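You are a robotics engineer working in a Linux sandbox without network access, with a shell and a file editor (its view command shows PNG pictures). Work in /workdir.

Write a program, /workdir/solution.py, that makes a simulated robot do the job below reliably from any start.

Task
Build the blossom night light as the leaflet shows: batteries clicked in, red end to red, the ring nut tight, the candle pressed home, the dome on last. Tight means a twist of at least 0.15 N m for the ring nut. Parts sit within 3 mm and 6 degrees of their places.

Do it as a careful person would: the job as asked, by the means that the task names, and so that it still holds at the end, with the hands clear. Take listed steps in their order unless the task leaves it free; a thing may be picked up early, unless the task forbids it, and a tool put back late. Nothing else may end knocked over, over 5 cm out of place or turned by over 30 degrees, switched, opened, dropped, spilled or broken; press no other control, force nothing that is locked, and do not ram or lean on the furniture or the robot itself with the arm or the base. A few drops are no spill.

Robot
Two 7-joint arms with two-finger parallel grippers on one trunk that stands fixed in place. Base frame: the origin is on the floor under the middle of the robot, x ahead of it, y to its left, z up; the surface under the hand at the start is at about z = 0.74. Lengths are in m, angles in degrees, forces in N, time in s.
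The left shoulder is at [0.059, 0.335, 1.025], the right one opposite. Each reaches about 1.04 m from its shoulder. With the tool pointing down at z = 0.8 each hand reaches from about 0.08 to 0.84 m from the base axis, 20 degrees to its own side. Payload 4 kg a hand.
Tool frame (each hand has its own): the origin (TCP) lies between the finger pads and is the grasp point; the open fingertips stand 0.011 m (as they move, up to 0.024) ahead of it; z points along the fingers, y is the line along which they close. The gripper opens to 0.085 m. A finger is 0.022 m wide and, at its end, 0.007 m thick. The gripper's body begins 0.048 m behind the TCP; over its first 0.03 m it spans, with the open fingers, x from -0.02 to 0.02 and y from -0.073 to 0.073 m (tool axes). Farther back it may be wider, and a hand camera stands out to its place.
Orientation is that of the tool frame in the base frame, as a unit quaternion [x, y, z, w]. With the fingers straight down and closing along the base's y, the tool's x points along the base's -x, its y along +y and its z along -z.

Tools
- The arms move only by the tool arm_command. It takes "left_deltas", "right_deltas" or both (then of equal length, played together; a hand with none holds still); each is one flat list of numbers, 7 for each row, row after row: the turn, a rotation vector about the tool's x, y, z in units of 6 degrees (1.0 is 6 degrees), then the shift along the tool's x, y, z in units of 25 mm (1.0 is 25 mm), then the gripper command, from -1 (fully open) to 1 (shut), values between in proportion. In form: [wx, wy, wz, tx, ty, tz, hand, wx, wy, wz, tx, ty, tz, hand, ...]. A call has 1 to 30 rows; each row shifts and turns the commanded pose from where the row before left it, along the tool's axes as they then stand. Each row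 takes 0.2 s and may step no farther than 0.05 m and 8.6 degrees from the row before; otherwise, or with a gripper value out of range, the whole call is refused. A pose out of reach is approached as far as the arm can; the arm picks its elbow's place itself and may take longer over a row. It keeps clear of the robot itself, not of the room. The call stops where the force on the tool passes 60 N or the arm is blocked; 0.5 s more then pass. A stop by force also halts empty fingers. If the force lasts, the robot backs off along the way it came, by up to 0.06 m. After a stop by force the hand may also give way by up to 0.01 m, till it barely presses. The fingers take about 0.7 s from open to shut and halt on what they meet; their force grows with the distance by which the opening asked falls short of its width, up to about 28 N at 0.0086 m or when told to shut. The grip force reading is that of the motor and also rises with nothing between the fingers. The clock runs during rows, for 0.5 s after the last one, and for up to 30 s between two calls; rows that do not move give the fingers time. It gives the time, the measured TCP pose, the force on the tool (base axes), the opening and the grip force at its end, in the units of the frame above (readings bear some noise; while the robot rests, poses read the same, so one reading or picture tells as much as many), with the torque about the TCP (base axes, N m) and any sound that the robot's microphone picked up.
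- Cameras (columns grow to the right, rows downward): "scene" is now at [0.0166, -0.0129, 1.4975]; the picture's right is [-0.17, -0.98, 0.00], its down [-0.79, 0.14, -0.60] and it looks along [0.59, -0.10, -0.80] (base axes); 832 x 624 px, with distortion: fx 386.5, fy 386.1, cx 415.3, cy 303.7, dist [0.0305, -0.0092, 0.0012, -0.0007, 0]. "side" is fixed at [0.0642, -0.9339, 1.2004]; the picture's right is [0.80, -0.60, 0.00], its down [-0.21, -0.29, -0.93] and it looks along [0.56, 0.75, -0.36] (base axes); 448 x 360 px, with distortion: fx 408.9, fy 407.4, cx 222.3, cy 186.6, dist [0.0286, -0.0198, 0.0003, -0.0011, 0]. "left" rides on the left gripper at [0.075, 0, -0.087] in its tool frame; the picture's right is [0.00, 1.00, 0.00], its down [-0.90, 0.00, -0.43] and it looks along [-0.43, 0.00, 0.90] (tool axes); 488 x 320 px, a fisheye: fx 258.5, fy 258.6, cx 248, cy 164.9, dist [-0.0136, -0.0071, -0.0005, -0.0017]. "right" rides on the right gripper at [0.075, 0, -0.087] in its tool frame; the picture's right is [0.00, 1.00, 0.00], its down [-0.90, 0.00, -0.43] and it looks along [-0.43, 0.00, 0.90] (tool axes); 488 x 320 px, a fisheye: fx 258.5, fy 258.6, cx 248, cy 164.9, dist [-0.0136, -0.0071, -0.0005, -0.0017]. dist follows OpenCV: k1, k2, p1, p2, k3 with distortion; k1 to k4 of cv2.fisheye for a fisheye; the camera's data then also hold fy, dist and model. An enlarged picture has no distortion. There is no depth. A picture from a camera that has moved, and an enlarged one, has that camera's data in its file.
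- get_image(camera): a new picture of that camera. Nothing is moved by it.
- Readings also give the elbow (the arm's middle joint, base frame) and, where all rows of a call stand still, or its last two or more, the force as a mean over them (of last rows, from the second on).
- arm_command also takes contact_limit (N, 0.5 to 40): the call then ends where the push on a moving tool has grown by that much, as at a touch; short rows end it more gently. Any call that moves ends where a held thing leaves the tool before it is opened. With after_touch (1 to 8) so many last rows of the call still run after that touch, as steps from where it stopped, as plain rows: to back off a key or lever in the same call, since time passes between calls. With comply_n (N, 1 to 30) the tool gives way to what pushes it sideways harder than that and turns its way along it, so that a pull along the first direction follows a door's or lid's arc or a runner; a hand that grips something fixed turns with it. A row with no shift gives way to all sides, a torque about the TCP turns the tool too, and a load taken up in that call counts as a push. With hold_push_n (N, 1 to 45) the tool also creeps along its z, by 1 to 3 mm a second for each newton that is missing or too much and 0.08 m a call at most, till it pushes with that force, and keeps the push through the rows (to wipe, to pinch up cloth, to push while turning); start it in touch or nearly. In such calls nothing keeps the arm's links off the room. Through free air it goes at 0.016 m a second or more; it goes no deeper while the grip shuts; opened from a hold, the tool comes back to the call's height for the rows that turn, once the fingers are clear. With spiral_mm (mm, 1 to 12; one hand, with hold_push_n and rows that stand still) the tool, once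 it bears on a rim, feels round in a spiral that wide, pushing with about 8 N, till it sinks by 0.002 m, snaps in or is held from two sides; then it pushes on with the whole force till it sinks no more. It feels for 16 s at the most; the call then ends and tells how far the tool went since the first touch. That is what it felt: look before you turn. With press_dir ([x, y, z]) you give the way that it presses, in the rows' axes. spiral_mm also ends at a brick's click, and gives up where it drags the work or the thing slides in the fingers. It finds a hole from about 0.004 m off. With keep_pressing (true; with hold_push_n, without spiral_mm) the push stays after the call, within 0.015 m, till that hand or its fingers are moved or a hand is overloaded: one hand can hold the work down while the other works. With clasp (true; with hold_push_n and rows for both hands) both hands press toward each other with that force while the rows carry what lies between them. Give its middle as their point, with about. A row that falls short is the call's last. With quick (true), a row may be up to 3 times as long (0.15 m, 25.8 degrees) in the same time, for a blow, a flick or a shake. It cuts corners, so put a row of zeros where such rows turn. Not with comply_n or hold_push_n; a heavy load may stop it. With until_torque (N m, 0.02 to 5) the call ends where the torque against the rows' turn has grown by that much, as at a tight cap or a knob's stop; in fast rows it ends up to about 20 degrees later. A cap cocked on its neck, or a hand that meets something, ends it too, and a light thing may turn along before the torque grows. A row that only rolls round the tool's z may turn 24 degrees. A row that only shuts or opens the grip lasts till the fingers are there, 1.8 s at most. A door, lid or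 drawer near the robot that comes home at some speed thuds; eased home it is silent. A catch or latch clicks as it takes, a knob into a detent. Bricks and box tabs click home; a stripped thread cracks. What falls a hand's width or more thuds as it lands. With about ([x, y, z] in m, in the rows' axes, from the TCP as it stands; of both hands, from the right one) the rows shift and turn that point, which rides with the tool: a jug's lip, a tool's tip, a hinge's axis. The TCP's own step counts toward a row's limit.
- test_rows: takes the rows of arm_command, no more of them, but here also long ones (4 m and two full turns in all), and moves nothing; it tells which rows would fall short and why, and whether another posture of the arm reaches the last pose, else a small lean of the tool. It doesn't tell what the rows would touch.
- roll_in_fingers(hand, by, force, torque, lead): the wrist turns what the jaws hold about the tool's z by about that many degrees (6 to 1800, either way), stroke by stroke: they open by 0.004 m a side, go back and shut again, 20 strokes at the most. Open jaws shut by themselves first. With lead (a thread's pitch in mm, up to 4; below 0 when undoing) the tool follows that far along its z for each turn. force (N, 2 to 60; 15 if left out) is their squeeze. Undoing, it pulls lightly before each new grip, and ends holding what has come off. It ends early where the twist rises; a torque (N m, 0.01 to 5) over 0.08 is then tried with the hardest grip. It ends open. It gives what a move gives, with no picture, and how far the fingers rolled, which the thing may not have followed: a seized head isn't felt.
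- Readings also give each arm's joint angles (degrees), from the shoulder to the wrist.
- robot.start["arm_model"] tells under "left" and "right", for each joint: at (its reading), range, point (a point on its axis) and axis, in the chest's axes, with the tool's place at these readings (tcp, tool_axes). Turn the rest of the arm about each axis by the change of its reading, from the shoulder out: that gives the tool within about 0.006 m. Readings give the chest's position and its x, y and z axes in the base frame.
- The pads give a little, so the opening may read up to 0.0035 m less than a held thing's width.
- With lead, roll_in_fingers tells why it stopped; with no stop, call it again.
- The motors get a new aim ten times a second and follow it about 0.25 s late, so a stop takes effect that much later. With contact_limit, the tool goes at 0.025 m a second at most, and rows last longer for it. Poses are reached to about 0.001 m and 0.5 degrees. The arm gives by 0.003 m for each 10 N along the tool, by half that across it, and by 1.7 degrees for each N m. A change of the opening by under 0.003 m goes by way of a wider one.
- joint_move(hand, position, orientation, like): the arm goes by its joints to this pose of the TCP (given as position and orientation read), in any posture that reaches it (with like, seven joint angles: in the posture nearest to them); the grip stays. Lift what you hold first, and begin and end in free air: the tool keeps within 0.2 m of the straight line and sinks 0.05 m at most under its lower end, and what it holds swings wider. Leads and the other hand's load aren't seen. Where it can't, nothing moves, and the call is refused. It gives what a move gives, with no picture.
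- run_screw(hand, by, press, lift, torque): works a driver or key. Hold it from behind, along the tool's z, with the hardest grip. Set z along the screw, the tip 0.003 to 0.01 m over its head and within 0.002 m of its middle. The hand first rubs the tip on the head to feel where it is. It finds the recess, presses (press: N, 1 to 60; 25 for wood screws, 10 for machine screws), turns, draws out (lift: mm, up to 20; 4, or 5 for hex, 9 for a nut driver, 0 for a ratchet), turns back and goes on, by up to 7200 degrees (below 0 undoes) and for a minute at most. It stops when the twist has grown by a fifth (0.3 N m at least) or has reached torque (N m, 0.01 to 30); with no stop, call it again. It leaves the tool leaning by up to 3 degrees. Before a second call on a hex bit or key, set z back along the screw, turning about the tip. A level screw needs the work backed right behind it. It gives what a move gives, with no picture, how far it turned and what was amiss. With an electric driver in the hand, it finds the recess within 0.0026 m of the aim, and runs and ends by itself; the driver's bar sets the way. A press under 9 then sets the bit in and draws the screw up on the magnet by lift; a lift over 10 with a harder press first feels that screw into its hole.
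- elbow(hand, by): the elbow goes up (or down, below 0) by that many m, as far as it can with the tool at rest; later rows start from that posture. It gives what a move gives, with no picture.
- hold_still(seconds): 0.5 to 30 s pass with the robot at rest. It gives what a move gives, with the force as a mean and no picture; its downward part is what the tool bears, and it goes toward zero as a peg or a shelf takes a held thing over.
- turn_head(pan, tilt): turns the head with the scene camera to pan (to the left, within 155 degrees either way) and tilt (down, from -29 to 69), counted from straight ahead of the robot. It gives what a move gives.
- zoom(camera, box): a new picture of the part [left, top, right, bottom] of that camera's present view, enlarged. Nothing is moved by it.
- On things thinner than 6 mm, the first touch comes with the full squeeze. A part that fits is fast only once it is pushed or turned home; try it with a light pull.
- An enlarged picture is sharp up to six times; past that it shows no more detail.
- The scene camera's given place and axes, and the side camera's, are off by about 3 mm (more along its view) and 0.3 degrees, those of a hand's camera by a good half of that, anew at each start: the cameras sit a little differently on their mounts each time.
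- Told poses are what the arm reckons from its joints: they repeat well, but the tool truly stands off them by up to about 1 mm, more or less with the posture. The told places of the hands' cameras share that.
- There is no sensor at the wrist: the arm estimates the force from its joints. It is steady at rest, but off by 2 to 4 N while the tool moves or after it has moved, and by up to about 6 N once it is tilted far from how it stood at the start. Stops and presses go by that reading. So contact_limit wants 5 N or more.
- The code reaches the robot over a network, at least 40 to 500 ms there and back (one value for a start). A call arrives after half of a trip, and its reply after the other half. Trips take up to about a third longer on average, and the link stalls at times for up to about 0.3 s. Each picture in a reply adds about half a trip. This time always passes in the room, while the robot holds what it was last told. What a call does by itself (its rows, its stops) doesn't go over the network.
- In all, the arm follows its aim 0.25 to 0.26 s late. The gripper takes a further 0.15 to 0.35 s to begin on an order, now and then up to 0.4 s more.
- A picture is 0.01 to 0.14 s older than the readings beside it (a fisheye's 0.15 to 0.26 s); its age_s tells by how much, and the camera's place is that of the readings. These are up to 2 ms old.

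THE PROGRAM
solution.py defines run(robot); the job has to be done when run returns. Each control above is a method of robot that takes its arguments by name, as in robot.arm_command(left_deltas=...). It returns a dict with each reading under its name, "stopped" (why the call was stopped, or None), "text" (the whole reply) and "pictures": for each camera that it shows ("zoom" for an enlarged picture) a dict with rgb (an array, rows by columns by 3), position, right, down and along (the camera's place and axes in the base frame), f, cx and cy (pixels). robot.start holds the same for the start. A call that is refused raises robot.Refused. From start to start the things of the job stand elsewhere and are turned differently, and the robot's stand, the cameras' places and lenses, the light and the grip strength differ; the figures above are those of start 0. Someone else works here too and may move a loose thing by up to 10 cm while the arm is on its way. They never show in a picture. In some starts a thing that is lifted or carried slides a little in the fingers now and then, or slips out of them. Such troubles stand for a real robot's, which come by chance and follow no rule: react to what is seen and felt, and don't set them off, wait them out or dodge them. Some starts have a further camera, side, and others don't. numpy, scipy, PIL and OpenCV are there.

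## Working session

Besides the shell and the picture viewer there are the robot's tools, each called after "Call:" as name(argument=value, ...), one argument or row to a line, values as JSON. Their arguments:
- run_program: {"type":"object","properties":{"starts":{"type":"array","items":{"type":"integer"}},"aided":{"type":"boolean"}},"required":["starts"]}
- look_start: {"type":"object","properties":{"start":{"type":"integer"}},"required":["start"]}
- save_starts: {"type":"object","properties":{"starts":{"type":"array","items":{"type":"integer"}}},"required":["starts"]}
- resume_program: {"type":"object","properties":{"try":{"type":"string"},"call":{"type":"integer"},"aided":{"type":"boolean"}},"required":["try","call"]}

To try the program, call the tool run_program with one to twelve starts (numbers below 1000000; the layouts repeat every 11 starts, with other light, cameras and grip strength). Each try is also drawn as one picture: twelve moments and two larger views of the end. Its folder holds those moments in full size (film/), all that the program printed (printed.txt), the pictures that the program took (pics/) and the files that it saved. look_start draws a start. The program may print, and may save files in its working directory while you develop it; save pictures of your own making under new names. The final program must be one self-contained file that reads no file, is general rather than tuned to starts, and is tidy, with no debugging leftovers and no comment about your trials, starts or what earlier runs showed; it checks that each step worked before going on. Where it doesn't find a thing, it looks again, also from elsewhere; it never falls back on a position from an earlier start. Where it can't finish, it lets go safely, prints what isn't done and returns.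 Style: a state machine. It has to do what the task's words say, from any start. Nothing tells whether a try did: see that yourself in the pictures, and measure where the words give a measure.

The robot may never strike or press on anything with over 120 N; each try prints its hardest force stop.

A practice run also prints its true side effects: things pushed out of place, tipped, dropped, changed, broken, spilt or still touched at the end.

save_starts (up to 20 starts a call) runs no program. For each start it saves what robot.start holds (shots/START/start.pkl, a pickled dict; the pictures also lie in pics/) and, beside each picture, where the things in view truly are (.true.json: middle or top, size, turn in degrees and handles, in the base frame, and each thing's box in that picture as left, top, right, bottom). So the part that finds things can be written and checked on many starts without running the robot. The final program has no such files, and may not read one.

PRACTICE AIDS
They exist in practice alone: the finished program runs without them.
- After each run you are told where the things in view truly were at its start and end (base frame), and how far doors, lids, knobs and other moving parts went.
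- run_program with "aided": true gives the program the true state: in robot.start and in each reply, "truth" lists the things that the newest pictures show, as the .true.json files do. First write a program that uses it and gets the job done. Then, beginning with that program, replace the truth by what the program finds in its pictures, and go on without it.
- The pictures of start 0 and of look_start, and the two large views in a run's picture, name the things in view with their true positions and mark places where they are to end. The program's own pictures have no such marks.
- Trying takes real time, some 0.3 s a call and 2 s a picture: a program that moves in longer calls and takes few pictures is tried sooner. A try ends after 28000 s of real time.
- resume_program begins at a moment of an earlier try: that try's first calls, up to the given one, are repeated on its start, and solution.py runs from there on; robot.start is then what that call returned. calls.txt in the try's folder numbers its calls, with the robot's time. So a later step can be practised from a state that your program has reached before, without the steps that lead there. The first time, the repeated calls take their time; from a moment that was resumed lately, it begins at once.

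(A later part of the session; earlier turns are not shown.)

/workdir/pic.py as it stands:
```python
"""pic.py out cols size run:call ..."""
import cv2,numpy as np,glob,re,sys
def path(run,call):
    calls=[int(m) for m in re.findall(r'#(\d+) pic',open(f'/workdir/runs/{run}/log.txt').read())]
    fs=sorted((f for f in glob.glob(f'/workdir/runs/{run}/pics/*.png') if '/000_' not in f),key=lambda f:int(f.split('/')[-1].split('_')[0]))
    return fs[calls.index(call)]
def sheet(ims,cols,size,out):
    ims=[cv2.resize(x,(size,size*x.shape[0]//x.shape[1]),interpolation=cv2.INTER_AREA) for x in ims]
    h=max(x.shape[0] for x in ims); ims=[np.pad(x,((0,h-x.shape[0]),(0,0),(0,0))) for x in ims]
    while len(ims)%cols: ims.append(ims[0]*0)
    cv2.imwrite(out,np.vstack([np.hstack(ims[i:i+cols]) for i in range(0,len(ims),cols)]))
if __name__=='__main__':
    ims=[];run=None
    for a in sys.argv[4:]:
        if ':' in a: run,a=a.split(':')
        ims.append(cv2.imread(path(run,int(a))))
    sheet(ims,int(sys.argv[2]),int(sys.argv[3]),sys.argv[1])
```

```bash
cd /workdir; cat src/h_bench.py src/e_room.py
```

```text
# ------------------------------------------------------------------------------- knowing what is on the table

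class Bench:
    """The robot and what it knows of the table: fixtures, loose parts, the lamp and what has been fitted to it."""

    def __init__(self, robot):
        self.robot = robot
        self.readings = dict(robot.start)
        self.arms = [Arm(robot, name, self.readings) for name in ('left', 'right')]
        self.head = None
        self.boards = {}
        self.lamp = None
        self.fitted = {}
        self.loose = []
        self.bare = None
        self.dome_taken = False

    @property
    def frames(self):
        return {'lamp': self.lamp, 'rack': self.boards.get('rack'), 'room': Pose(np.zeros(3))}

    @property
    def built(self):
        return [Thing(thing.kind, self.lamp @ thing.pose) for thing in self.fitted.values()]

    @property
    def missing(self):
        kinds = [thing.kind for thing in self.loose + self.built]
        return [kind for kind, count in WANTED.items() if kinds.count(kind) < count]

    @property
    def fixtures(self):
        decks = {'deck': thing.pose for thing in self.loose + self.built if thing.kind == 'deck'}
        return {**self.boards, **decks, 'base': self.lamp}

    def board_pieces(self, kind):
        return pieces_of(kind, self.boards[kind]) if kind in self.boards else []

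    def room(self, without=None):
        things = [Thing(kind, pose) for kind, pose in self.boards.items()] + [t for t in self.loose if t is not without]
        if self.lamp:
            things += [Thing('base', self.lamp)] + [thing for thing in self.built if thing.kind != 'battery']
        return Room(things)

    def park(self, arm):
        spot = Pose(vec(0.43, 0.67 * arm.side, 1.03 if arm.held else 0.95), tool_rotation(40 * arm.side))
        if norm(arm.pose.p - spot.p) > 0.01 and not arm.tangled:
            arm.travel(spot, self.room())
        if arm.tangled:
            arm.untangle(spot + Z * (1.05 - spot.p[2]))

    def go(self, arm, pose, without=None):
        """Moves one arm to a pose once the other is out of its way."""
        self.park(self.arms[arm is self.arms[0]])
        arm.travel(arm.pulled_in(pose), self.room(without))

    def free_pose(self, arm, pose):
        """The lowest pose over a given one that the open hand reaches with room round it."""
        room = self.room()
        for rise in np.arange(0, 0.3, 0.01):
            raised = arm.pulled_in(pose + Z * rise)
            if room.hand_clearance(raised, 0.085) > 12 * MM:
                return raised
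        raise Hitch('no room for the hand')

    def viewpoint(self, arm, point, height, facing=None):
        """A pose from which a hand's camera has a point in the middle of its picture."""
        if facing is None:
            facing = heading(point - arm.shoulder) if abs(arm.roll) > 120 else heading(arm.pose.R[:, 0])
        pose = arm.pulled_in(Pose(point + Z * height, tool_rotation(facing)))
        if arm.comfort(pose) is None:
            pose = Pose(pose.p, tool_rotation(heading(point - arm.shoulder)))
        return self.free_pose(arm, pose)

    def nearest_arm(self, point):
        return min(self.arms, key=lambda arm: norm(flat(point - arm.shoulder)))

    # ---- the head camera

    def overview(self):
        """Enlarged pictures of the whole table, with the arms out of the way."""
        for arm in self.arms:
            self.park(arm)
        return [self.head.look(vec(x, y, TABLE), 0.21) for x in (0.76, 0.4) for y in (0.38, -0.42, -0.02)]

    def survey(self, views=None):
        """Finds everything afresh."""
        overhead = stitched(views or self.overview())
        table = area = table_area(overhead)
        self.boards = find_boards(overhead, table)
        leaflet = find_leaflet(overhead, table)
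        if leaflet:
            self.boards['leaflet'] = leaflet
            area = table & ~overhead.outline(pieces_of('leaflet', leaflet))
        deck = None if 'deck' in self.fitted else find_deck(overhead, area)
        self.lamp = self.spot_lamp(overhead, area, hull_of('deck', deck) if deck else ()) or self.lamp
        if self.lamp is None:
            raise Hitch('the base is not to be seen')
        deck = deck and propped_on(self.lamp, deck, overhead.pose.p)
        dome = find_dome(overhead, table, self.lamp if self.dome_taken else None)
        self.loose = [Thing(kind, pose) for kind, pose in (('deck', deck), ('dome', dome)) if pose]
        self.adopt(overhead, table)
        bare = (overhead.mask('grey') * area > 0.5).astype(np.uint8)
        self.bare = overhead, cv2.distanceTransform(bare, cv2.DIST_L2, 3) * MM

    def adopt(self, overhead, table):
        """Adds the parts that an overhead map shows and that are still missing to the loose ones."""
        known = [thing for thing in self.loose + self.built if thing.kind != 'deck']
        if 'deck' not in self.fitted:
            known += [Thing('base marks', self.lamp), Thing('post', self.lamp)]
        for thing in find_loose(overhead, self.fixtures, table, known, self.missing):
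            parts = [other for other in self.loose + self.built if other.kind in MARKS]
            if thing.kind in self.missing and all(norm(thing.middle - other.middle) > 15 * MM for other in parts):
                self.loose.append(thing)

    def bare_spots(self, radius, step):
        """Points on the table round which the head camera saw nothing within a radius."""
        overhead, distance = self.bare
        spots = table_grid(step)
        columns, rows = overhead.project(spots).astype(int).T
        return spots[distance[rows, columns] > radius]

    def spot_lamp(self, overhead, area, hidden):
        """The lamp's pose anywhere in an overhead map, or None."""
        middle = level(find_ring(overhead, 'walnut', area, 76 * MM, 90 * MM, TABLE + RIM_TOP), TABLE)
        if any(thing.kind in PICKS for thing in self.built):
            return self.read_lamp(overhead, upright(middle, self.lamp.yaw), 30, hidden)
        return self.read_lamp(overhead, upright(middle), 180, hidden)

    def read_lamp(self, view, pose, spread, hidden=()):
        """The lamp's pose near a given one, or None. With no spread, or with picks over its marks, it keeps its yaw."""
        parts = [thing for thing in self.fitted.values() if thing.kind != 'deck']
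        for _ in range(2):
            if 'deck' in self.fitted:
                covers = [piece for t in parts if t.kind != 'battery' for piece in hull_of(t.kind, pose @ t.pose)]
            else:
                covers = [piece for t in parts if spread < 90 for piece in pieces_of(t.kind, pose @ t.pose)]
                covers.append(pieces_of('post', pose)[0])
            seen, marked = locate('lamp' if 'deck' in self.fitted else 'base', [view], pose, spread, [*hidden, *covers])
            if seen and spread == 0:
                return upright(seen.p, pose.yaw)
            if seen and any(thing.kind in BLOSSOMS for thing in parts):
                rough = self.turned_to_blossoms(view, upright(seen.p, pose.yaw), spread, hidden)
                return seen if marked > 0.35 and abs(wrap(seen.yaw - rough.yaw)) < 4 else rough
            if seen and marked < 0.35 and any(thing.kind in PICKS for thing in parts):
                return upright(seen.p, pose.yaw)
            if marked < 0.3:
                return None
            if not parts or (norm(seen.p - pose.p) < 3 * MM and abs(wrap(seen.yaw - pose.yaw)) < 4):
                break
            pose, spread = seen, 5
        return seen

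    def turned_to_blossoms(self, view, pose, spread, hidden):
        """A pose of the lamp, turned within a spread if the planted blossoms then fit a picture clearly better."""
        heads = [(colour, thing.pose(points)) for thing in self.fitted.values() if thing.kind in BLOSSOMS
                 for colour, points in SHAPES[thing.kind] if colour != 'green']
        match = Match(heads, view, pose, 40 * MM, 128, hidden)
        best = max((pose.turned(turn(Z, angle)) for angle in range(-spread, spread + 1)), key=match.score)
        return best if match.score(best) > match.score(pose) + 0.15 else pose

    def glance_at_lamp(self, arm):
        """Checks with the head camera that the lamp still stands where it did. Returns whether it is to be seen."""
        overhead = self.head.look(self.lamp.p + Z * RIM_TOP, 0.2).overhead(self.lamp.p, (0.25, 0.25), MM)
        seen = self.spot_lamp(overhead, ~overhead.outline(self.board_pieces('leaflet')), arm.load)
        if seen and (norm(seen.p - self.lamp.p) > 5 * MM or abs(wrap(seen.yaw - self.lamp.yaw)) > 5):
            self.lamp = seen
        return seen is not None

    # ---- the hand cameras

    def calibrate(self):
        """Finds how each camera sits on its mount, from the holes of the deck and of the rack."""
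        self.readings.update(self.robot.turn_head(pan=-3, tilt=53))
        self.head = Camera(self.robot, 'scene', self.robot.get_image(camera='scene')['pictures']['scene'])
        views = self.overview()
        self.head.balance_on(views, table_grid(0.015))
        self.survey(views)
        targets = {kind: pose for kind, pose in self.fixtures.items() if kind in HOLES}
        if not targets:
            raise Hitch('neither the deck nor the rack is to be seen')
        measured = {}
        for arm in self.arms:
            kind = min(targets, key=lambda k: norm(targets[k].p - arm.shoulder))
            measured[kind] = self.calibrate_hand(arm, kind, targets[kind])
        views, sightings = self.overview(), []
        for (kind, pose), view in itertools.product(measured.items(), views):
            seen = view.shows(pose.p) and locate(kind, [view], targets[kind], 0, self.board_pieces('rest'))[0]
            if seen and norm(seen.p - targets[kind].p) < 4 * MM:
                shown, pixels = hole_pixels(view, seen(HOLES[kind]))
                sightings += [(view, pose(HOLES[kind][shown]), pixels)] if shown else []
        self.head.calibrate(sightings)
        for view in views:
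            view.pose = self.head.corrected(view, self.head.error)
        self.survey(views)

    def calibrate_hand(self, arm, kind, pose):
        """Calibrates a hand's camera on three views of the deck or the rack, whose pose it returns."""
        views, sightings = [], []
        for angle in (-110, 0, 110):
            self.go(arm, self.viewpoint(arm, pose.p, 0.15, heading(pose.p - arm.shoulder) + angle))
            views.append(arm.camera.look(pose.p, 0.13))
        arm.camera.balance_on(views, self.bare_spots(0.02, 0.008))
        for view in views:
            seen, _ = locate(kind, [view], pose, 5, self.board_pieces('rest'))
            shown, pixels = hole_pixels(view, seen(HOLES[kind])) if seen else ([], None)
            if not shown:
                raise Hitch(f'the holes of the {kind} are not to be seen')
            sightings.append((view, HOLES[kind][shown], pixels))
        return arm.camera.calibrate(sightings, seen)

    def two_views(self, arm, hover, point, radius):
        """Pictures of a point from a pose and, before that, with the camera rolled round to one side."""
        views = []
        for pose in (hover.turned(turn(hover.axis, -70 if arm.roll_at(hover) > 0 else 70)), hover):
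            self.go(arm, self.free_pose(arm, pose))
            views.append(arm.camera.look(point, radius))
        return views

    def measure(self, arm, thing, hover):
        """Updates a loose thing's pose from close by."""
        size, higher = {'deck': (0.13, 0.04), 'dome': (0.13, 0.04)}.get(thing.kind, (0.06, 0))
        arm.asked = 0.085
        views = self.two_views(arm, hover + Z * higher, thing.pose(Z * GRIPS[thing.kind][0] * MM * 0.8), size)
        if thing.kind == 'deck':
            pose, score = measure_deck(views, thing.pose, pieces_of('post', self.lamp))
        elif thing.kind == 'dome':
            pose, score = measure_dome(views, thing.pose)
        else:
            built = [other for other in self.built if other.kind in MARKS]
            for chosen in (views, views[1:], views[:1]):
                pose, score = measure_loose(thing, chosen, self.fixtures, built)
                if score > 0.6:
                    break
        if score < 0.4:
            raise Hitch(f'the {thing.kind} is not where it was')
        thing.pose, thing.measured = pose, True

    def measure_from_above(self, thing):
        arm, grip = self.nearest_arm(thing.middle), thing.pose(Z * GRIPS[thing.kind][0] * MM)
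        self.measure(arm, thing, self.viewpoint(arm, grip, 0.08, heading(grip - arm.shoulder)))

    def watch_lamp(self, arm, spread=10):
        """Updates the lamp's pose with a hand's camera from where the hand is. Returns the picture."""
        view = arm.camera.look(self.lamp.p + Z * 0.04, 0.11)
        seen = self.read_lamp(view, self.lamp, spread, arm.load)
        if seen is None:
            raise Hitch('the lamp is not where it was')
        self.lamp = seen
        return view

    def watch_rack(self, arm, hole):
        """Updates the rack's pose with a hand's camera, if that sees enough of it."""
        view = arm.camera.look(hole, 0.09)
        hidden = [piece for thing in self.loose if thing.kind in MARKS for piece in hull_of(thing.kind, thing.pose)]
        pose, marked = locate('rack', [view], self.boards['rack'], 0, hidden + arm.load + self.board_pieces('rest'))
        if marked > 0.3:
            self.boards['rack'] = pose

    def watch_load(self, arm, since):
        """Updates the pose of the part in a hand's fingers, which it may have changed since it was 'gripped',
        'carried', 'pushed' against something or 'sighted'. Returns the picture if that shows the part."""
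        grasp, tool = arm.held, arm.pose
        pose, pivot = tool @ grasp.pose, tool(grasp.point)
        large = grasp.kind in ('deck', 'dome')
        corners = np.vstack(arm.load)
        view = arm.camera.look((corners.min(0) + corners.max(0)) / 2 - Z * 0.01, 0.12 if large else 0.05)
        if grasp.kind == 'dome':
            expected = pose(Z * 2 * MM)
            rim, share = find_dome_rim(view, expected)
            if share > 0.4:
                pose = pose.turned(swing(expected - pivot, rim - pivot), expected) + (rim - expected)
                grasp.pose = tool.inverse() @ pose
            return view
        across, closing, _ = tool.R.T
        if since != 'gripped':
            pitch, roll = {'carried': (3, 5 if arm.load_has_slid else 0.7), 'pushed': (6, 4), 'sighted': (0.3, 0.3)}[since]
            freedoms = shifts(across * MM, closing * 0.4 * MM, Z * 2 * MM) + turns(closing * pitch, across * roll)
        elif grasp.kind in PICKS and pose.tilt < 30:
            freedoms, pivot = sliding(0.4 * MM) + turns(X * 2, Y * 2), pose.p
        else:
            freedoms = sliding(1.5 * MM) + turns(closing * 0.5, across * 0.5, Z * 1)
        if grasp.kind in ('leaf', 'deck'):
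            freedoms += turns(pose.axis * 20)
        behind = [thing for thing in self.loose + self.built if thing.kind in MARKS] + [Thing('post', self.lamp)]
        matches = [Match(kind, view, pose, pixels=200 if large else 128, behind=behind)
                   for kind in [grasp.kind] + ['deck marks'] * (grasp.kind == 'deck')]
        before = np.mean([match.score(pose) for match in matches])
        pose, score = fit(matches, pose, freedoms, pivot)
        if score > max(before + 0.08, 0.4) or (score > 0.75 and (grasp.kind != 'candle' or since == 'sighted')):
            grasp.pose = tool.inverse() @ pose
        return view if score > 0.4 else None

    def sight_axis(self, arm):
        """Finds which way a held pick or candle points by showing it to the head camera from two sides, as the hand's
        own camera looks nearly along it."""
        grasp, eye = arm.held, self.head.nominal.pose.p
        behind = min(self.bare_spots(0.03, 0.02), key=lambda spot: norm(spot - vec(0.7, 0, TABLE)))
        spot, planes = behind + 0.27 * (eye - behind), []
        for side in sorted((-60, 60), key=lambda side: abs(wrap(side - heading(arm.pose.R[:, 0])))):
            rotation = tool_rotation(heading(spot - eye) + side)
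            if grasp.pose.axis[0] < 0:
                rotation = swing(rotation @ grasp.pose.axis, Z) @ rotation
            self.go(arm, self.free_pose(arm, Pose(spot - rotation @ grasp.pose.p, rotation)))
            arm.clear_sight(eye, spot)
            part = arm.pose @ grasp.pose
            sight = unit(part(Z * 0.025) - eye)
            match = Match(grasp.kind, self.head.look(part(Z * 0.025), 0.08), part, pixels=128, hidden=arm.fingers,
                          behind=[thing for thing in self.loose + self.built if thing.kind in MARKS])
            freedoms = shifts(*match.view.pose.R.T[:2] * 4 * MM) + turns(sight * 10, unit(cross(sight, part.axis)) * 3)
            seen, score = fit([match], part, freedoms, arm.pose(grasp.point), (8, 6, 4, 2, 2, 1, 1))
            planes += [cross(sight, seen.axis) @ arm.pose.R] * (score > 0.4)
        if len(planes) == 2:
            axis = cross(*planes)
            grasp.pose = grasp.pose.turned(swing(grasp.pose.axis, axis * (axis @ grasp.pose.axis)), grasp.point)

    def search(self, kinds):
        """Looks for a part from above with the hand cameras, where the head camera cannot see it."""
        for spot in [self.lamp.p, *vec(*itertools.product((0.7, 0.4), (-0.35, -0.1, 0.15, 0.35), [TABLE]))]:
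            arm = self.nearest_arm(spot)
            self.go(arm, self.viewpoint(arm, spot, 0.27, heading(spot - arm.shoulder)))
            overhead = arm.camera.look(spot, 0.25).overhead(spot, (0.25, 0.25), 0.8 * MM)
            self.adopt(overhead, table_area(overhead))
            if any(thing.kind in kinds for thing in self.loose):
                return
        raise Hitch(f'no {" or ".join(kinds)} is to be seen')


# --------------------------------------------------------------------------------------------------- clearance

FINGER_WIDTH = 22 * MM
HAND_CAMERA = vec(75, 0, -87) * MM
AMPLE = 30 * MM


def tip(opening):
    """How far the fingertips stand ahead of the tool's origin."""
    return 0.0243 - 0.0571 + np.sqrt(0.0571 ** 2 - max(0.0, opening / 2 - 0.006) ** 2)


def tool_rotation(facing, pitch=0.0):
    """Fingers down with the camera on the side of a heading; a positive pitch tips them away from that side."""
    return turn(Z, facing) @ np.diag([1.0, -1.0, -1.0]) @ turn(Y, -pitch)


def finger_sections(opening):
    """Cross-sections (half width, inner y, outer y, z) of one finger and its links from the tip back."""
    pad, end = opening / 2, tip(opening)
    knuckle = -0.063 - 0.28 * opening
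    return [(0.011, pad, pad + 0.0075, end), (0.011, pad, pad + 0.013, end - 0.036),
            (0.0135, pad, pad + 0.027, end - 0.0445), (0.0135, pad, pad + 0.0315, end - 0.051),
            (0.0135, 0.02, 0.061 + 0.12 * opening, knuckle)]


def finger_pieces(opening):
    """Convex pieces, in the tool frame, of what the hand hides from its own camera."""
    sections = [[vec(sx * half, y, z) for sx in (-1, 1) for y in (inner, outer)]
                for half, inner, outer, z in finger_sections(opening)]
    link = [vec(x, y, z) for x in (-0.02, 0.02) for y, z in (
        (opening / 2, tip(opening) - 0.04), (opening / 2 + 0.015, tip(opening) - 0.04), (0.007, -0.07), (0.02, -0.07))]
    pieces = [np.array(a + b) for a, b in zip(sections, sections[1:])] + [np.array(link)]
    return [piece * vec(1, side, 1) for piece in pieces for side in (-1, 1)]


@functools.lru_cache(maxsize=None)
def outside(opening):
    """Points on the outside of the hand and the wrist in the tool frame."""
    points = []
    sections = np.array(finger_sections(opening))
    for a, b in zip(sections, sections[1:]):
        for half, inner, outer, z in np.linspace(a, b, 5):
            points += [(x, y, z) for x in np.linspace(-half, half, 4) for y in (inner, (inner + outer) / 2, outer)]
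    for y, z in np.linspace((opening / 2 + 0.008, tip(opening) - 0.04), (0.013, -0.075), 5):
        points += [(x, y + dy, z) for x in (-0.02, 0.02) for dy in (-0.006, 0.006)]
    points = np.vstack([points, np.array(points) * vec(1, -1, 1)])
    body = lathe((-62, 20), (-78, 34), (-100, 39), (-125, 39), *[(-z, 47) for z in range(150, 380, 30)])
    boxes = [block((56, 75, 94), (-15, 0, 15), (-106, -87, -68)), block((-62, -45), (-20, 0, 20), (-150, -110)),
             block((55, 85), (-50, -17, 17, 50), (-200, -160))]
    return np.vstack([points, body, *boxes])


class Room:
    """What stands on the table, as upright rings and boxes, and how far points are from it."""

    def __init__(self, things):
        self.rings, self.boxes = [], []
        for thing in things:
            self.add(thing.kind, thing.pose)
        self.rings = np.array(self.rings).reshape(-1, 5)

    def ring(self, point, outer, top, inner=-1000):
        self.rings.append([point[0], point[1], inner * MM, outer * MM, point[2] + top * MM])

    def add(self, kind, pose):
        boxes = {'rack': ((0, 0, 18), (118, 56), 0), 'rest': ((0, 0, 6), (115, 37.5), 0),
                 'leaflet': ((95, 0, 140), (100, 215), 1.4)}
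        if kind in boxes:
            middle, half, slope = boxes[kind]
            self.boxes.append((Pose(pose(vec(*middle) * MM), pose.R).inverse(), vec(*half) * MM, slope))
        if kind == 'rest':
            self.ring(pose(X * 90 * MM), 11, 20)
            for peg in block((-35, -17, 17, 35), (-18, 18), (0,)):
                self.ring(pose(peg), 3, 10)
        elif kind == 'base':
            self.ring(pose.p, 90, 30, inner=61)
            self.ring(pose.p, 9, 64)
            self.ring(pose(KEY), 3, 43)
            self.ring(pose(SWITCH), 12, 22)
        elif kind in BEADS:
            for height, radius in BEADS[kind]:
                self.ring(pose(Z * height * MM), radius, radius * np.sin(np.radians(pose.tilt)))

    def hand_clearance(self, tool, opening):
        """The hand's distance from the things and, but for its fingertips, from the table."""
        points = outside(round(opening, 3))
        placed = tool(points)
        return min(self.clearance(placed), placed[points[:, 2] < -0.02, 2].min() - TABLE - 5 * MM)

    def clearance(self, points):
        """The least distance, up to AMPLE, from the points to what stands on the table; negative inside."""
        least = AMPLE
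        for inverse, half, slope in self.boxes:
            x, y, z = inverse(points).T
            beside = np.maximum(np.abs(x) - half[0], np.abs(y) - half[1])
            least = min(least, gap(beside, (z - slope * x) / np.hypot(1, slope)))
        low, high = points.min(0), points.max(0)
        apart = np.maximum(low[:2] - self.rings[:, :2], self.rings[:, :2] - high[:2]).max(1) - self.rings[:, 3]
        x, y, inner, outer, top = self.rings[np.maximum(apart, low[2] - self.rings[:, 4]) < least].T
        if len(top):
            points = points[points[:, 2] < top.max() + AMPLE]
            radius = np.sqrt((points[:, :1] - x) ** 2 + (points[:, 1:2] - y) ** 2)
            least = min(least, gap(np.maximum(radius - outer, inner - radius), points[:, 2:] - top))
        return least


def gap(beside, above):
    outer = np.maximum(beside, 0) ** 2 + np.maximum(above, 0) ** 2
    return float(np.sqrt(outer.min()) + min(np.maximum(beside, above).min(), 0))


# Round parts as (height, radius) pairs in mm along their axes.
BEADS = {
    'dome': ((85, 81), (112, 72), (131, 50), (155, 14)), 'deck': ((10, 75), (22, 16)), 'nut': ((11, 16),),
    'leaf': ((3, 4), (13, 6), (24, 6), (34, 11), (44, 15.5)),
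    'pink': ((3, 4), (13, 6), (24, 4), (36, 8), (50, 20.5)),
    'yellow': ((3, 4), (13, 6), (24, 4), (36, 8), (50, 20.5)),
    'battery': ((-19, 8), (-6, 8), (6, 8), (19, 8)),
    'candle': ((6, 6), (20, 11), (34, 11), (48, 11), (62, 11), (74, 5), (85, 5)),
}
```

```bash
cd /workdir; cat ov.py inj.py lg.sh pl.sh; cat cases.py; ls runs | tail -30
```

```text
# ---- development overlay
import re as _re, pickle as _pk, time as _time, traceback as _tb
HITCHES = 6
SKIP = {}
_LOG = open('log.txt', 'w', buffering=1)
_S = {'truth': [], 'call': 0, 'pic': 0, 't': 0, 'all': {}}
def log(*a): print(*a, file=_LOG)
def fv(v, k=1000, d=1): return '[' + ' '.join(f'{x*k:.{d}f}' for x in v) + ']'
_NAME = {'pink': 'blossom pick', 'yellow': 'blossom pick', 'leaf': 'leaf pick', 'battery': 'battery', 'nut': 'ring nut', 'candle': 'electric candle', 'deck': 'deck', 'dome': 'dome', 'base': 'lamp base'}
_MID = {'pink': 25.5, 'yellow': 25.5, 'leaf': 22, 'battery': 0, 'nut': 5.5, 'candle': 42.5, 'deck': 11, 'dome': 77.5, 'base': 32}
def versus(kind, pose, truth=None):
    c = pose(Z * _MID[kind] * MM)
    s = f'{kind} {fv(c)} y{pose.yaw:.1f} t{pose.tilt:.1f} h{heading(pose.axis):.0f}'
    ts = [t for t in (truth or _S['truth']) if t['name'] == _NAME[kind]]
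    if ts:
        t = min(ts, key=lambda t: norm(np.array(t['centre']) - c))
        s += f" ERR {fv(c - t['centre'])} true y{t['yaw']:.0f} t{t['tilt']}"
    return s
class Spy:
    def __init__(s, robot): s._r = robot; s.start = robot.start; s.Refused = robot.Refused
    def __getattr__(s, name):
        f = getattr(s._r, name)
        def call(**k):
            r = f(**k); _S['call'] += 1
            if 'truth' in r and r.get('pictures'): _S['truth'] = r['truth']
            if r.get('pictures'):
                _S['pic'] += 1; log(f"  #{_S['call']} pic {k.get('camera')}")
            elif 'time' in r:
                _S['t'] = r['time']
                h = k.get('hand') or ('left' if 'left_deltas' in k else 'right')
                p = Pose(np.array(r[h + '_position']), Rotation.from_quat(r[h + '_orientation']).as_matrix())
                o = {a: b for a, b in k.items() if 'deltas' not in a and a != 'press_dir'}
                n = len(k.get(h + '_deltas', [])) // 7
                extra = ' '.join(l for l in r['text'].split('\n') if (l.split(':')[0].strip() not in r or 'heard' in l or 'out of reach' in l) and l.strip())
                extra = _re.sub(r'stopped in row (\d+) \(\w+ hand\): ', r'STOP\1 ', extra); extra = _re.sub(r'; the commanded pose (is now the measured one|now lies on[^.]*\.?)', '', extra).replace('the force on the tool changed by as much as was asked', 'touch')[:200]
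                o = ' '.join(f'{a[:4]}{b}' for a, b in o.items())
                arm = _S['job'].arms[h == 'right'] if 'job' in _S else None
                log(f"  #{_S['call']} {r['time']:.0f}s {h[0]}{n} {fv(p.p)} f{heading(p.R[:,0]):.0f} l{between(p.axis,-Z):.0f} op{r[h+'_opening']*1000:.1f} F{fv(r[h+'_ft_force'],1,0)} j7 {r[h+'_joint angles'][0]:.0f},{r[h+'_joint angles'][1]:.0f},{r[h+'_joint angles'][6]:.0f}/{arm.side*arm.roll_at(p) if arm else 0:.0f} {o} {extra or r['stopped'] or ''}")
            return r
        return call
def _after(cls, name, report):
    f = getattr(cls, name)
    def g(self, *a, **k):
        t0 = _time.process_time(); r = f(self, *a, **k)
        try: report(self, r, _time.process_time() - t0, *a)
        except Exception: log(_tb.format_exc())
        return r
    setattr(cls, name, g)
def _show(j, p, thing):
    if p is None: return f'NO PLAN {thing.kind} {fv(thing.pose.p)}'
    put = j.frames[p.place.frame] @ p.put
    return f'plan {thing.kind} {fv(thing.pose.p, d=0)} t{thing.pose.tilt:.0f} {p.arm.name} c{p.cost:.1f} w{p.grasp.width*1000:.0f} take f{heading(p.take.R[:,0]):.0f} l{between(p.take.axis,-Z):.0f} -> {p.place.frame} {p.place.slot or ""} f{heading(put.R[:,0]):.0f} l{between(put.axis,-Z):.0f}'
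_DUMP = open('cases.pkl', 'wb')
def _dump(what, **k): _pk.dump(dict(what=what, **k), _DUMP); _DUMP.flush()
def inhand(arm):
    ts = [t for t in _S['truth'] if t['name'] == _NAME[arm.held.kind]]
    if not ts: return ''
    t = min(ts, key=lambda t: norm(np.array(t['centre']) - arm.pose.p))
    return 'TRUEin ' + fv(arm.pose.inverse()(t['centre']))
_look = Camera.look
def _lk(self, *a):
    v = _look(self, *a)
    j = _S['job']; P = lambda p: p and (p.p, p.R); arm = {a.name: a for a in j.arms}.get(self.name)
    v.call = _S['call']
    _dump('view', call=v.call, cam=self.name, pose=P(v.pose), f=v.focal, c=v.centre, balance=self.balance, hidden=v.hidden, truth=_S['truth'], tool=P(v.mount), opening=arm and arm.opening,
          held=arm and arm.held and (arm.held.kind, P(arm.held.pose), arm.held.point, arm.held.width), lamp=P(j.lamp), boards={k: P(p) for k, p in j.boards.items()},
          fitted={k: (t.kind, P(t.pose)) for k, t in j.fitted.items()}, loose=[(t.kind, P(t.pose)) for t in j.loose], why=[f.name for f in _tb.extract_stack()][-6:-1],
          arms={k: x for k, x in j.readings.items() if k.startswith(('left_', 'right_'))}, point=a[0])
    if self.name == 'scene':
        for t in _S['truth']: _S['all'][(t['name'], *np.round(t['centre'], 2))] = t
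    return v
Camera.look = _lk
_ov = Bench.overview
def _ovw(self): _S['all'] = {}; return _ov(self)
Bench.overview = _ovw
_after(Bench, 'survey', lambda j, r, dt, *a: log(f'survey {dt:.0f}s boards', {k: (fv(p.p), round(p.yaw, 1)) for k, p in j.boards.items()}, *['\n   ' + versus(t.kind, t.pose, list(_S['all'].values())) + f' s{t.score:.2f}' for t in j.loose + [Thing('base', j.lamp)]]))
_after(Camera, 'calibrate', lambda c, r, dt, s, *a: log('calib', c.name, fv(c.error.p), fv(np.degrees(cv2.Rodrigues(c.error.R)[0].ravel()), 1, 2), [len(x[1]) for x in s], 'place', fv(r.p), round(r.yaw, 1), 'balance', c.balance))
_after(Bench, 'measure', lambda j, r, dt, arm, t, h: log(f'measure {dt:.0f}s', versus(t.kind, t.pose)))
_after(Bench, 'watch_lamp', lambda j, r, dt, *a: log(f'lamp {dt:.0f}s', versus('base', j.lamp), '|', versus('deck', j.lamp + Z * RIM_TOP) if 'deck' in j.fitted else ''))
_after(Bench, 'glance_at_lamp', lambda j, r, dt, *a: log(f'glance {dt:.0f}s', versus('base', j.lamp)))
_after(Bench, 'watch_rack', lambda j, r, dt, *a: log('rack', fv(j.boards['rack'].p), round(j.boards['rack'].yaw, 1)))
_after(Bench, 'watch_load', lambda j, r, dt, arm, *a: log(f'load {r is not None}', versus(arm.held.kind, arm.pose @ arm.held.pose), 'in', fv(arm.held.pose(Z * _MID[arm.held.kind] * MM)), fv(arm.held.pose.axis[:2], 57.3), inhand(arm)))
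_after(Bench, 'sight_axis', lambda j, r, dt, arm: log('sight', versus(arm.held.kind, arm.pose @ arm.held.pose), fv(arm.held.pose.axis[:2], 57.3), inhand(arm)))
_after(Job, 'plan_for', lambda j, r, dt, t, *a: log(_show(j, r, t), f'{dt:.0f}s'))
_after(Job, 'sits', lambda j, r, dt, v, t, *a: log('sits', r, versus(t.kind, j.lamp @ t.pose)))
_fit = fit
def fit(matches, *a, **k):
    r = _fit(matches, *a, **k)
    if matches[0].pixels >= 96 and _S.get('job') and _S['job'].head and matches[0].view.pose.p[2] < 1.4: log(f'    fit {matches[0].kind} {r[1]:.2f}')
    return r
for _n in ('prepare', 'fit_battery', 'fit_deck', 'fit_nut', 'tighten', 'fit_candle', 'fit_leaf', 'fit_blossom', 'inspect', 'fit_dome', 'recover', 'finish'):
    def _mk(n, f):
        def g(self):
            log(f"=== {n} at {_S['t']:.0f}s call {_S['call']}")
            try: return f(self)
            except Exception as e:
                log('!!!', repr(e)); 
                if not isinstance(e, Hitch): log(_tb.format_exc())
                raise
        return g
    setattr(Job, _n, _mk(_n, getattr(Job, _n)))
def run(robot):
    j = _S['job'] = Job(Spy(robot))
    j.MAX_HITCHES = HITCHES
    for name, state in SKIP.items(): setattr(j, name, lambda state=state: getattr(State, state))
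    j.run()
    print('robot time', round(_S['t']), 'calls', _S['call'], 'pics', _S['pic'])

# ---- fault injection (practice only)
_I = {}
_getattr = Spy.__getattr__
def _spy(s, name):
    f = _getattr(s, name)
    def call(**k):
        j = _S['job']; key = next((x for x in k if x.endswith('deltas')), None)
        arm = key and j.arms[key.startswith('right')]
        stack = [x.name for x in _tb.extract_stack()]
        if arm and arm.held and 'travel' in stack and 'approach' in stack and 'park' not in stack and len(k[key]) > 35:
            kind = 'blossom' if arm.held.kind in BLOSSOMS else arm.held.kind
            n, p = _I['drops'].get(kind, (0, 0))
            if n and _I['rng'].random() < p:
                _I['drops'][kind] = (n - 1, p)
                rows = np.array(k[key]).reshape(-1, 7)[:26]
                at = len(rows) if _I['rng'].random() < .4 else _I['rng'].integers(2, len(rows))
                rows = np.vstack([rows[:at + 3], np.zeros((4, 7))]); rows[:, 6] = 1
                rows[at:, 6] = max(-1, 1 - 2 * (arm.opening + .012) / .085)
                log(f'INJECT {kind} row {at} of {len(k[key]) // 7}')
                k[key] = [float(x) for x in rows.ravel()]
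                r = dict(f(**k)); r['text'] += ' left the tool'; arm.asked = r[arm.name + '_opening']
                return r
        return f(**k)
    return call
Spy.__getattr__ = _spy
Arm.load_has_slid = property(lambda self: abs(self.opening - self.held.closed) > 0.4 * MM or self.held.blindness > 0)
_run = run
def run(robot):
    seed = int(sum(abs(x) for x in list(robot.start['left_position']) + list(robot.start['right_position'])) * 1e4) + int(robot.start['pictures']['scene']['rgb'].sum() % 1000)
    _I['rng'] = np.random.default_rng(seed)
    if _I['rng'].random() < EARLY:
        log('scenario early'); _I['drops'] = {'battery': (1, .5), 'deck': (1, .9), 'nut': (1, .9), 'candle': (1, 1)}
        SKIP.update(fit_leaf='DOME'); _I['drops']['dome'] = (1, 1)
    else:
        log('scenario late'); _I['drops'] = {'leaf': (2, .4), 'blossom': (3, .5)}
        SKIP.update(fit_battery='DECK')
    _run(robot)
EARLY = .45
#!/bin/bash
# lg.sh run from to [width]
grep -v -e ' pic ' -e '^    fit' runs/$1/log.txt | sed -e 's/  */ /g' -e 's/ F\[[^]]*\] j7 [^ ]* *$//' | awk -v a="$2" -v b="$3" '/^ #/{n=substr($1,2)+0} n>=a&&n<=b' | cut -c1-${4:-190}
#!/bin/bash
# pl.sh run from to : compact
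./lg.sh $1 $2 $3 400 | grep -E "^(===|!!!|plan|NO|measure|load|sits|lamp|sight|glance)|cont|hold|heard|stopped|reach${5:+|$5}" | sed -E -e 's/stopped in row ([0-9]+) \([a-z]+ hand\): /S\1 /' -e 's/the force on the tool changed.*/touch/' -e 's/STOP/S/' -e 's/^lamp [0-9]s base \[([^]]*) 772.0\] (y[^ ]*) t0.0 h0 ERR (\[[^ ]* [^ ]*) [^]]*\] true (y[^ ]*) t([0-9]*) \|( deck.* (ERR[^]]*\]) true (y[^ ]*).*)?/lamp \1 \2 E\3] \4 t\5/' -e 's/ j7 [^ ]*//' -e 's/^load (True|False) ([a-z]*) \[[^]]*\] y[^ ]* (t[^ ]*) h[^ ]* (ERR \[[^]]*\]) true y[^ ]*/load \1 \3 \4/' -e 's/^load True/load/' -e 's/it sank and bears again, or is held from two sides/sank/' -e 's/; the commanded.*//' | cut -c1-${4:-150}
import pickle,build,sys,time,glob,os
exec(build.source())
from pic import path,sheet
np.set_printoptions(precision=2,suppress=True,linewidth=160)
NAME = {'pink': 'blossom pick', 'yellow': 'blossom pick', 'leaf': 'leaf pick', 'battery': 'battery', 'nut': 'ring nut', 'candle': 'electric candle', 'deck': 'deck', 'dome': 'dome', 'base': 'lamp base'}
MID = {'pink': 25.5, 'yellow': 25.5, 'leaf': 22, 'battery': 0, 'nut': 5.5, 'candle': 42.5, 'deck': 11, 'dome': 77.5, 'base': 32}
def fv(v, k=1000, d=1): return '[' + ' '.join(f'{x*k:.{d}f}' for x in v) + ']'
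class Case:
    def __init__(s,run,d): s.__dict__.update(d); s.run=run; s.d=d; s.tool=Pose(*d['tool']); s.lamp=d['lamp'] and Pose(*d['lamp'])
    @property
    def view(s):
        rgb=cv2.imread(path(s.run,s.call))[:,:,::-1]
        v=View(np.maximum(rgb,1).astype(np.float32)/255/s.balance,Pose(*s.pose),s.f,s.c)
        v.hidden=[s.tool(p) for p in finger_pieces(s.opening+(2*MM if s.held else 0))] if s.cam!='scene' else s.hidden
        return v
    def true(s,kind,near=None):
        ts=[t for t in s.truth if t['name']==NAME[kind]]
        if not ts: return None
        return min(ts,key=lambda t:norm(np.array(t['centre'])-(s.point if near is None else near)))
    def truepose(s,kind,near=None):
        t=s.true(kind,near)
        if t is None: return None
        c=np.array(t['centre'])
        if kind=='battery': return Pose(c,turn(Z,t['yaw']+90+180*(t['tilt']>90))@turn(Y,90))
        return upright(c-Z*MID[kind]*MM,t['yaw'])
    def bench(s):
        b=Bench.__new__(Job); b.dome_taken=False; b.lamp=s.lamp; b.boards={k:Pose(*p) for k,p in s.boards.items()}
        b.fitted={k:Thing(t[0],Pose(*t[1])) for k,t in s.fitted.items()}; b.loose=[Thing(k,Pose(*p)) for k,p in s.loose]; return b
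    @property
    def tag(s): return f'{s.run[1:3]}s{s.run[9:]}#{s.call}'
def cases(pattern,why=None):
    out=[]
    for r in sorted(glob.glob('/workdir/runs/'+pattern)):
        if not os.path.exists(r+'/cases.pkl'): continue
        f=open(r+'/cases.pkl','rb')
        while True:
            try: d=pickle.load(f)
            except Exception: break
            c=Case(os.path.basename(r),d)
            if why is None or why in c.why: out.append(c)
    return out
def bgr(view,gain=None):
    g=gain or 0.9/np.percentile(view.rgb.max(2),98)
    return np.ascontiguousarray((np.clip(view.rgb*g,0,1)**.8*255).astype(np.uint8)[:,:,::-1])
def draw(im,view,pieces,col=(0,255,255)):
    for p in pieces: cv2.polylines(im,[cv2.convexHull((view.project(p)*16).round().astype(np.int32))],True,col,1,cv2.LINE_AA,4)
    return im
def label(im,t): cv2.putText(im,t,(3,14),0,.5,(255,255,255),1,cv2.LINE_AA); return im
019_start22
019_start23
019_start24
019_start25
019_start26
019_start27
019_start28
019_start29
019_start30
019_start31
019_start32
020_start33
020_start34
020_start35
020_start36
020_start37
020_start38
020_start39
020_start40
021_start33
021_start34
021_start35
021_start36
021_start37
021_start38
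021_start39
021_start40
021_start41
021_start42
021_start43
```

```bash
cd /workdir; for s in 34 35; do echo "#### $s"; grep -n 'INJECT\|===\|!!!\|While' runs/021_start$s/log.txt | cut -c1-220 | head -60; done
```

```text
#### 34
2:=== prepare at 0s call 0
81:=== fit_deck at 50s call 31
93:!!! Hitch('the hand met something on its way down to the deck')
94:=== recover at 65s call 37
119:=== fit_deck at 70s call 45
158:=== fit_nut at 104s call 63
188:=== tighten at 138s call 80
571:=== fit_candle at 302s call 250
601:=== fit_leaf at 332s call 267
619:INJECT leaf row 6 of 13
621:!!! Hitch('the leaf left the fingers')
622:=== recover at 356s call 278
644:=== fit_leaf at 362s call 286
682:=== fit_leaf at 396s call 304
712:INJECT leaf row 12 of 12
714:!!! Hitch('the leaf left the fingers')
715:=== recover at 425s call 321
760:=== fit_leaf at 465s call 344
799:=== fit_leaf at 496s call 363
843:=== fit_leaf at 532s call 387
951:!!! Hitch('the leaf pick does not find its hole')
952:=== recover at 664s call 472
972:=== fit_leaf at 674s call 482
974:!!! Hitch('the leaf left the fingers')
975:=== recover at 682s call 483
993:=== fit_leaf at 685s call 490
1017:!!! Hitch('something is in the way on the table')
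1018:=== recover at 718s call 504
1037:=== fit_leaf at 728s call 513
1039:!!! Hitch('the leaf left the fingers')
1040:=== recover at 736s call 514
1059:=== fit_leaf at 740s call 522
1083:!!! Hitch('something is in the way on the table')
1084:=== recover at 776s call 536
1104:=== fit_leaf at 788s call 546
1106:!!! Hitch('the leaf left the fingers')
1107:=== recover at 798s call 547
1126:=== fit_leaf at 803s call 555
1182:=== fit_leaf at 864s call 591
1183:=== fit_blossom at 864s call 591
1200:INJECT blossom row 11 of 11
1202:!!! Hitch('the pink left the fingers')
1203:=== recover at 886s call 601
1222:=== fit_blossom at 895s call 610
1239:INJECT blossom row 20 of 20
1241:!!! Hitch('the yellow left the fingers')
1242:=== recover at 920s call 620
1333:INJECT blossom row 25 of 25
1335:!!! Hitch('the yellow left the fingers')
1336:=== recover at 1015s call 670
1356:=== fit_blossom at 1026s call 679
1409:=== fit_blossom at 1073s call 706
1447:=== fit_blossom at 1105s call 724
1485:=== fit_blossom at 1134s call 742
1488:!!! Hitch('the left arm did not get where it was sent (out of reach)')
1489:=== recover at 1147s call 743
1505:=== fit_blossom at 1154s call 751
1508:!!! Hitch('the left arm did not get where it was sent (out of reach)')
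1509:=== recover at 1171s call 752
1525:=== fit_blossom at 1178s call 760
#### 35
2:=== prepare at 0s call 0
81:=== fit_deck at 48s call 31
116:=== fit_nut at 77s call 49
146:=== tighten at 102s call 66
326:=== fit_candle at 180s call 148
356:=== fit_leaf at 210s call 165
407:=== fit_leaf at 244s call 190
424:INJECT leaf row 13 of 16
426:!!! Hitch('the leaf left the fingers')
427:=== recover at 262s call 200
448:=== fit_leaf at 269s call 208
465:INJECT leaf row 13 of 19
467:!!! Hitch('the leaf left the fingers')
468:=== recover at 291s call 218
489:=== fit_leaf at 297s call 226
527:=== fit_leaf at 330s call 244
567:=== fit_leaf at 370s call 264
736:!!! Hitch('the leaf pick does not find its hole')
737:=== recover at 568s call 393
755:=== fit_leaf at 574s call 401
883:!!! Hitch('the leaf pick does not find its hole')
884:=== recover at 721s call 505
924:=== fit_leaf at 747s call 525
1067:!!! Hitch('the leaf pick does not find its hole')
1068:=== recover at 908s call 637
1086:=== fit_leaf at 914s call 645
1214:!!! Hitch('the leaf pick does not find its hole')
1215:=== recover at 1060s call 749
1257:=== fit_leaf at 1090s call 771
1399:!!! Hitch('the leaf pick does not find its hole')
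1400:=== recover at 1250s call 882
1418:=== fit_leaf at 1258s call 890
1541:!!! Hitch('the leaf pick does not find its hole')
1542:=== recover at 1391s call 989
1583:=== fit_leaf at 1420s call 1010
1627:=== fit_leaf at 1464s call 1034
1628:=== fit_blossom at 1464s call 1034
1645:INJECT blossom row 7 of 15
1647:!!! Hitch('the pink left the fingers')
1648:=== recover at 1485s call 1044
1666:=== fit_blossom at 1491s call 1052
1683:INJECT blossom row 13 of 21
1685:!!! Hitch('the yellow left the fingers')
1686:=== recover at 1519s call 1062
1704:=== fit_blossom at 1526s call 1070
1722:INJECT blossom row 20 of 20
1724:!!! Hitch('the pink left the fingers')
1725:=== recover at 1550s call 1081
1744:=== fit_blossom at 1558s call 1090
1830:=== fit_blossom at 1659s call 1141
1870:!!! Hitch('the right arm did not get where it was sent (out of reach)')
1871:=== recover at 1735s call 1163
1873:!!! Hitch('the right arm did not get where it was sent (out of reach)')
1874:=== recover at 1736s call 1164
1889:=== fit_blossom at 1741s call 1171
1902:!!! Hitch('the right arm did not get where it was sent (out of reach)')
1903:=== recover at 1762s call 1178
1905:!!! Hitch('the right arm did not get where it was sent (out of reach)')
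1906:=== recover at 1763s call 1179
1942:=== fit_blossom at 1791s call 1199
```

```bash
cd /workdir; ./lg.sh 021_start34 740 760 260 | grep -v '^ [a-z]' | cut -c1-330; echo; ./lg.sh 021_start35 1155 1180 300 | grep -v '^ [a-z]'; grep -n "out of reach" runs/021_start38/log.txt | cut -c1-330 | head
```

```text
 #740 1133s l1 [561.7 3.3 835.3] f60 l16 op46.4
 #741 1134s l5 [561.6 3.4 885.0] f60 l16 op46.4
lamp 0s base [589.5 -42.7 772.0] y-98.7 t0.0 h0 ERR [1.5 0.3 0.0] true y-99 t0 | deck [589.5 -42.7 781.0] y-98.7 t0.0 h0 ERR [1.5 1.3 0.0] true y-100 t0
sits True pink [559.6 -2.0 795.5] y-73.9 t0.0 h0 ERR [0.6 -0.0 -0.5] true y93 t0
=== fit_blossom at 1134s call 742
plan yellow [320 -119 790] t180 left c17.2 w12 take f-120 l48 -> room f-180 l37 8s
 #743 1147s l21 [340.2 -124.3 931.6] f-41 l36 op85.1 F[0 0 3] j7 72,52,-36/-43 left hand out of reach, approached as far as the arm can: row 15 (row 15: the arm would meet the other arm; short by 0.016 m and 5.0 degrees)
!!! Hitch('the left arm did not get where it was sent (out of reach)')
=== recover at 1147s call 743
 #744 1153s l19 [427.7 669.5 946.3] f40 l0 op85.1
 #745 1154s l1 [430.1 670.5 950.7] f40 l0 op85.1
survey 5s boards {'rack': ('[652.5 197.2 740.0]', 90.3), 'rest': ('[516.1 196.4 740.0]', 90.3), 'leaflet': ('[773.2 -47.4 740.0]', -0.0)} 
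=== fit_blossom at 1154s call 751
plan yellow [320 -119 790] t180 left c16.7 w12 take f-120 l48 -> room f-180 l37 7s
 #752 1171s l24 [307.9 -107.9 945.7] f-45 l41 op85.1 F[1 0 3] j7 74,50,-37/-43 left hand out of reach, approached as far as the arm can: row 18 (row 18: the arm would meet the other arm; short by 0.039 m and 5.0 degrees)
!!! Hitch('the left arm did not get where it was sent (out of reach)')
=== recover at 1171s call 752
 #753 1176s l19 [432.7 669.0 954.1] f40 l0 op85.1
 #754 1178s l1 [430.4 671.2 948.8] f40 l0 op85.1
survey 4s boards {'rack': ('[652.6 197.3 740.0]', 90.6), 'rest': ('[516.0 196.6 740.0]', 90.4), 'leaflet': ('[773.4 -47.5 740.0]', 0.1)} 
=== fit_blossom at 1178s call 760
plan yellow [320 -119 790] t180 left c16.8 w12 take f-120 l48 -> room f-180 l37 8s

 #1156 1717s r5 [517.2 11.1 823.1] f-146 l41 op39.1
 #1157 1724s r25 [601.0 -244.3 875.9] f54 l23 op39.1
lamp 0s base [579.7 -197.9 772.0] y-103.6 t0.0 h0 ERR [0.7 1.1 0.0] true y-104 t0 | deck [579.7 -197.9 781.0] y-103.6 t0.0 h0 ERR [-0.3 1.1 0.0] true y-104 t0
load True pink [606.5 -239.7 836.1] y36.4 t2.9 h135 ERR [0.5 0.3 -0.9] true y-127 t2 in [-9.0 1.7 39.4] [22.6 -2.7] TRUEin [-9.2 1.4 38.3]
 #1160 1728s r17 [566.8 75.8 1008.5] f66 l0 op39.1
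 #1161 1732s r0 [566.9 75.5 1008.7] f66 l0 op39.1 F[-0 1 0] j7 53,60,-136/22 handright by0.06 
 #1163 1735s r8 [565.9 73.9 1007.7] f24 l0 op39.1 F[-0 1 0] j7 54,68,-176/-20 right hand out of reach, approached as far as the arm can: row 3 (row 3: joint 6, 7 at its end (1 is at the shoulder); short by 0.001 m and 21.0 degrees)
!!! Hitch('the right arm did not get where it was sent (out of reach)')
=== recover at 1735s call 1163
 #1164 1736s r24 [564.0 72.0 1018.4] f24 l1 op39.1 F[0 0 1] j7 54,67,-176/-20 right hand out of reach, approached as far as the arm can: row 1 (row 1: joint 6, 7 at its end (1 is at the shoulder); short by 0.012 m and 0.0 degrees)
!!! Hitch('the right arm did not get where it was sent (out of reach)')
=== recover at 1736s call 1164
 #1165 1741s r24 [431.1 -670.0 1030.8] f-40 l0 op39.1
survey 5s boards {'rack': ('[650.4 45.9 740.0]', 90.0), 'rest': ('[514.7 46.0 740.0]', 90.1), 'leaflet': ('[761.2 -177.3 740.0]', -1.2)} 
=== fit_blossom at 1741s call 1171
 #1172 1751s r22 [603.1 -248.8 873.5] f52 l23 op39.1
lamp 0s base [579.8 -198.7 772.0] y-103.7 t0.0 h0 ERR [0.8 0.3 0.0] true y-104 t0 | deck [579.8 -198.7 781.0] y-103.7 t0.0 h0 ERR [-0.2 0.3 0.0] true y-104 t0
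load True pink [606.8 -242.2 834.5] y36.1 t1.2 h-25 ERR [-0.2 -0.2 -1.5] true y-127 t1 in [-8.5 1.1 38.8] [22.8 -1.7] TRUEin [-7.6 1.0 37.5]
 #1175 1755s r16 [564.9 61.1 1006.1] f65 l0 op38.8
 #1176 1758s r0 [565.0 60.9 1006.9] f65 l0 op38.8 F[0 1 3] j7 47,52,-143/21 handright by0.06 
 #1178 1762s r6 [563.9 59.8 1006.7] f19 l0 op38.8 F[1 1 1] j7 56,68,-175/-25 right hand out of reach, approached as far as the arm can: row 3 (row 3: joint 6, 7 at its end (1 is at the shoulder); short by 0.001 m and 22.0 degrees)
!!! Hitch('the right arm did not get where it was sent (out of reach)')
=== recover at 1762s call 1178
 #1179 1763s r24 [563.8 58.3 1017.2] f20 l0 op38.8 F[1 3 2] j7 55,67,-176/-25 right hand out of reach, approached as far as the arm can: row 1 (row 1: joint 6, 7 at its end (1 is at the shoulder); short by 0.013 m and 0.0 degrees)
!!! Hitch('the right arm did not get where it was sent (out of reach)')
=== recover at 1763s call 1179
 #1180 1769s r24 [430.5 -670.5 1026.2] f-40 l1 op38.8
334:  #152 284s l26 [426.6 -198.4 952.0] f-49 l47 op85.3 F[-0 0 -1] j7 74,56,-44/-47  left hand out of reach, approached as far as the arm can: row 19 (row 19: the arm would meet the other arm; short by 0.019 m and 2.0 degrees)
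335:!!! Hitch('the left arm did not get where it was sent (out of reach)')
360:  #160 300s l26 [425.3 -198.5 948.1] f-49 l47 op85.3 F[0 0 -1] j7 74,56,-43/-48  left hand out of reach, approached as far as the arm can: row 19 (row 19: the arm would meet the other arm; short by 0.019 m and 2.0 degrees)
361:!!! Hitch('the left arm did not get where it was sent (out of reach)')
386:  #168 317s l26 [428.7 -200.8 946.1] f-50 l47 op85.3 F[-1 2 -1] j7 62,62,-50/-47  left hand out of reach, approached as far as the arm can: row 19 (row 19: the arm would meet the other arm; short by 0.016 m and 2.0 degrees)
387:!!! Hitch('the left arm did not get where it was sent (out of reach)')
389:  #169 318s l21 [429.6 -201.0 946.1] f-50 l47 op85.3 F[-1 2 -1] j7 61,62,-50/-47  left hand out of reach, approached as far as the arm can: row 1 (row 1: the arm would meet the other arm; short by 0.004 m and 0.0 degrees)
390:!!! Hitch('the left arm did not get where it was sent (out of reach)')
392:  #170 319s l21 [429.6 -201.0 946.2] f-50 l47 op85.3 F[-0 2 -1] j7 61,62,-50/-47  left hand out of reach, approached as far as the arm can: row 1 (row 1: the arm would meet the other arm; short by 0.004 m and 0.0 degrees)
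```

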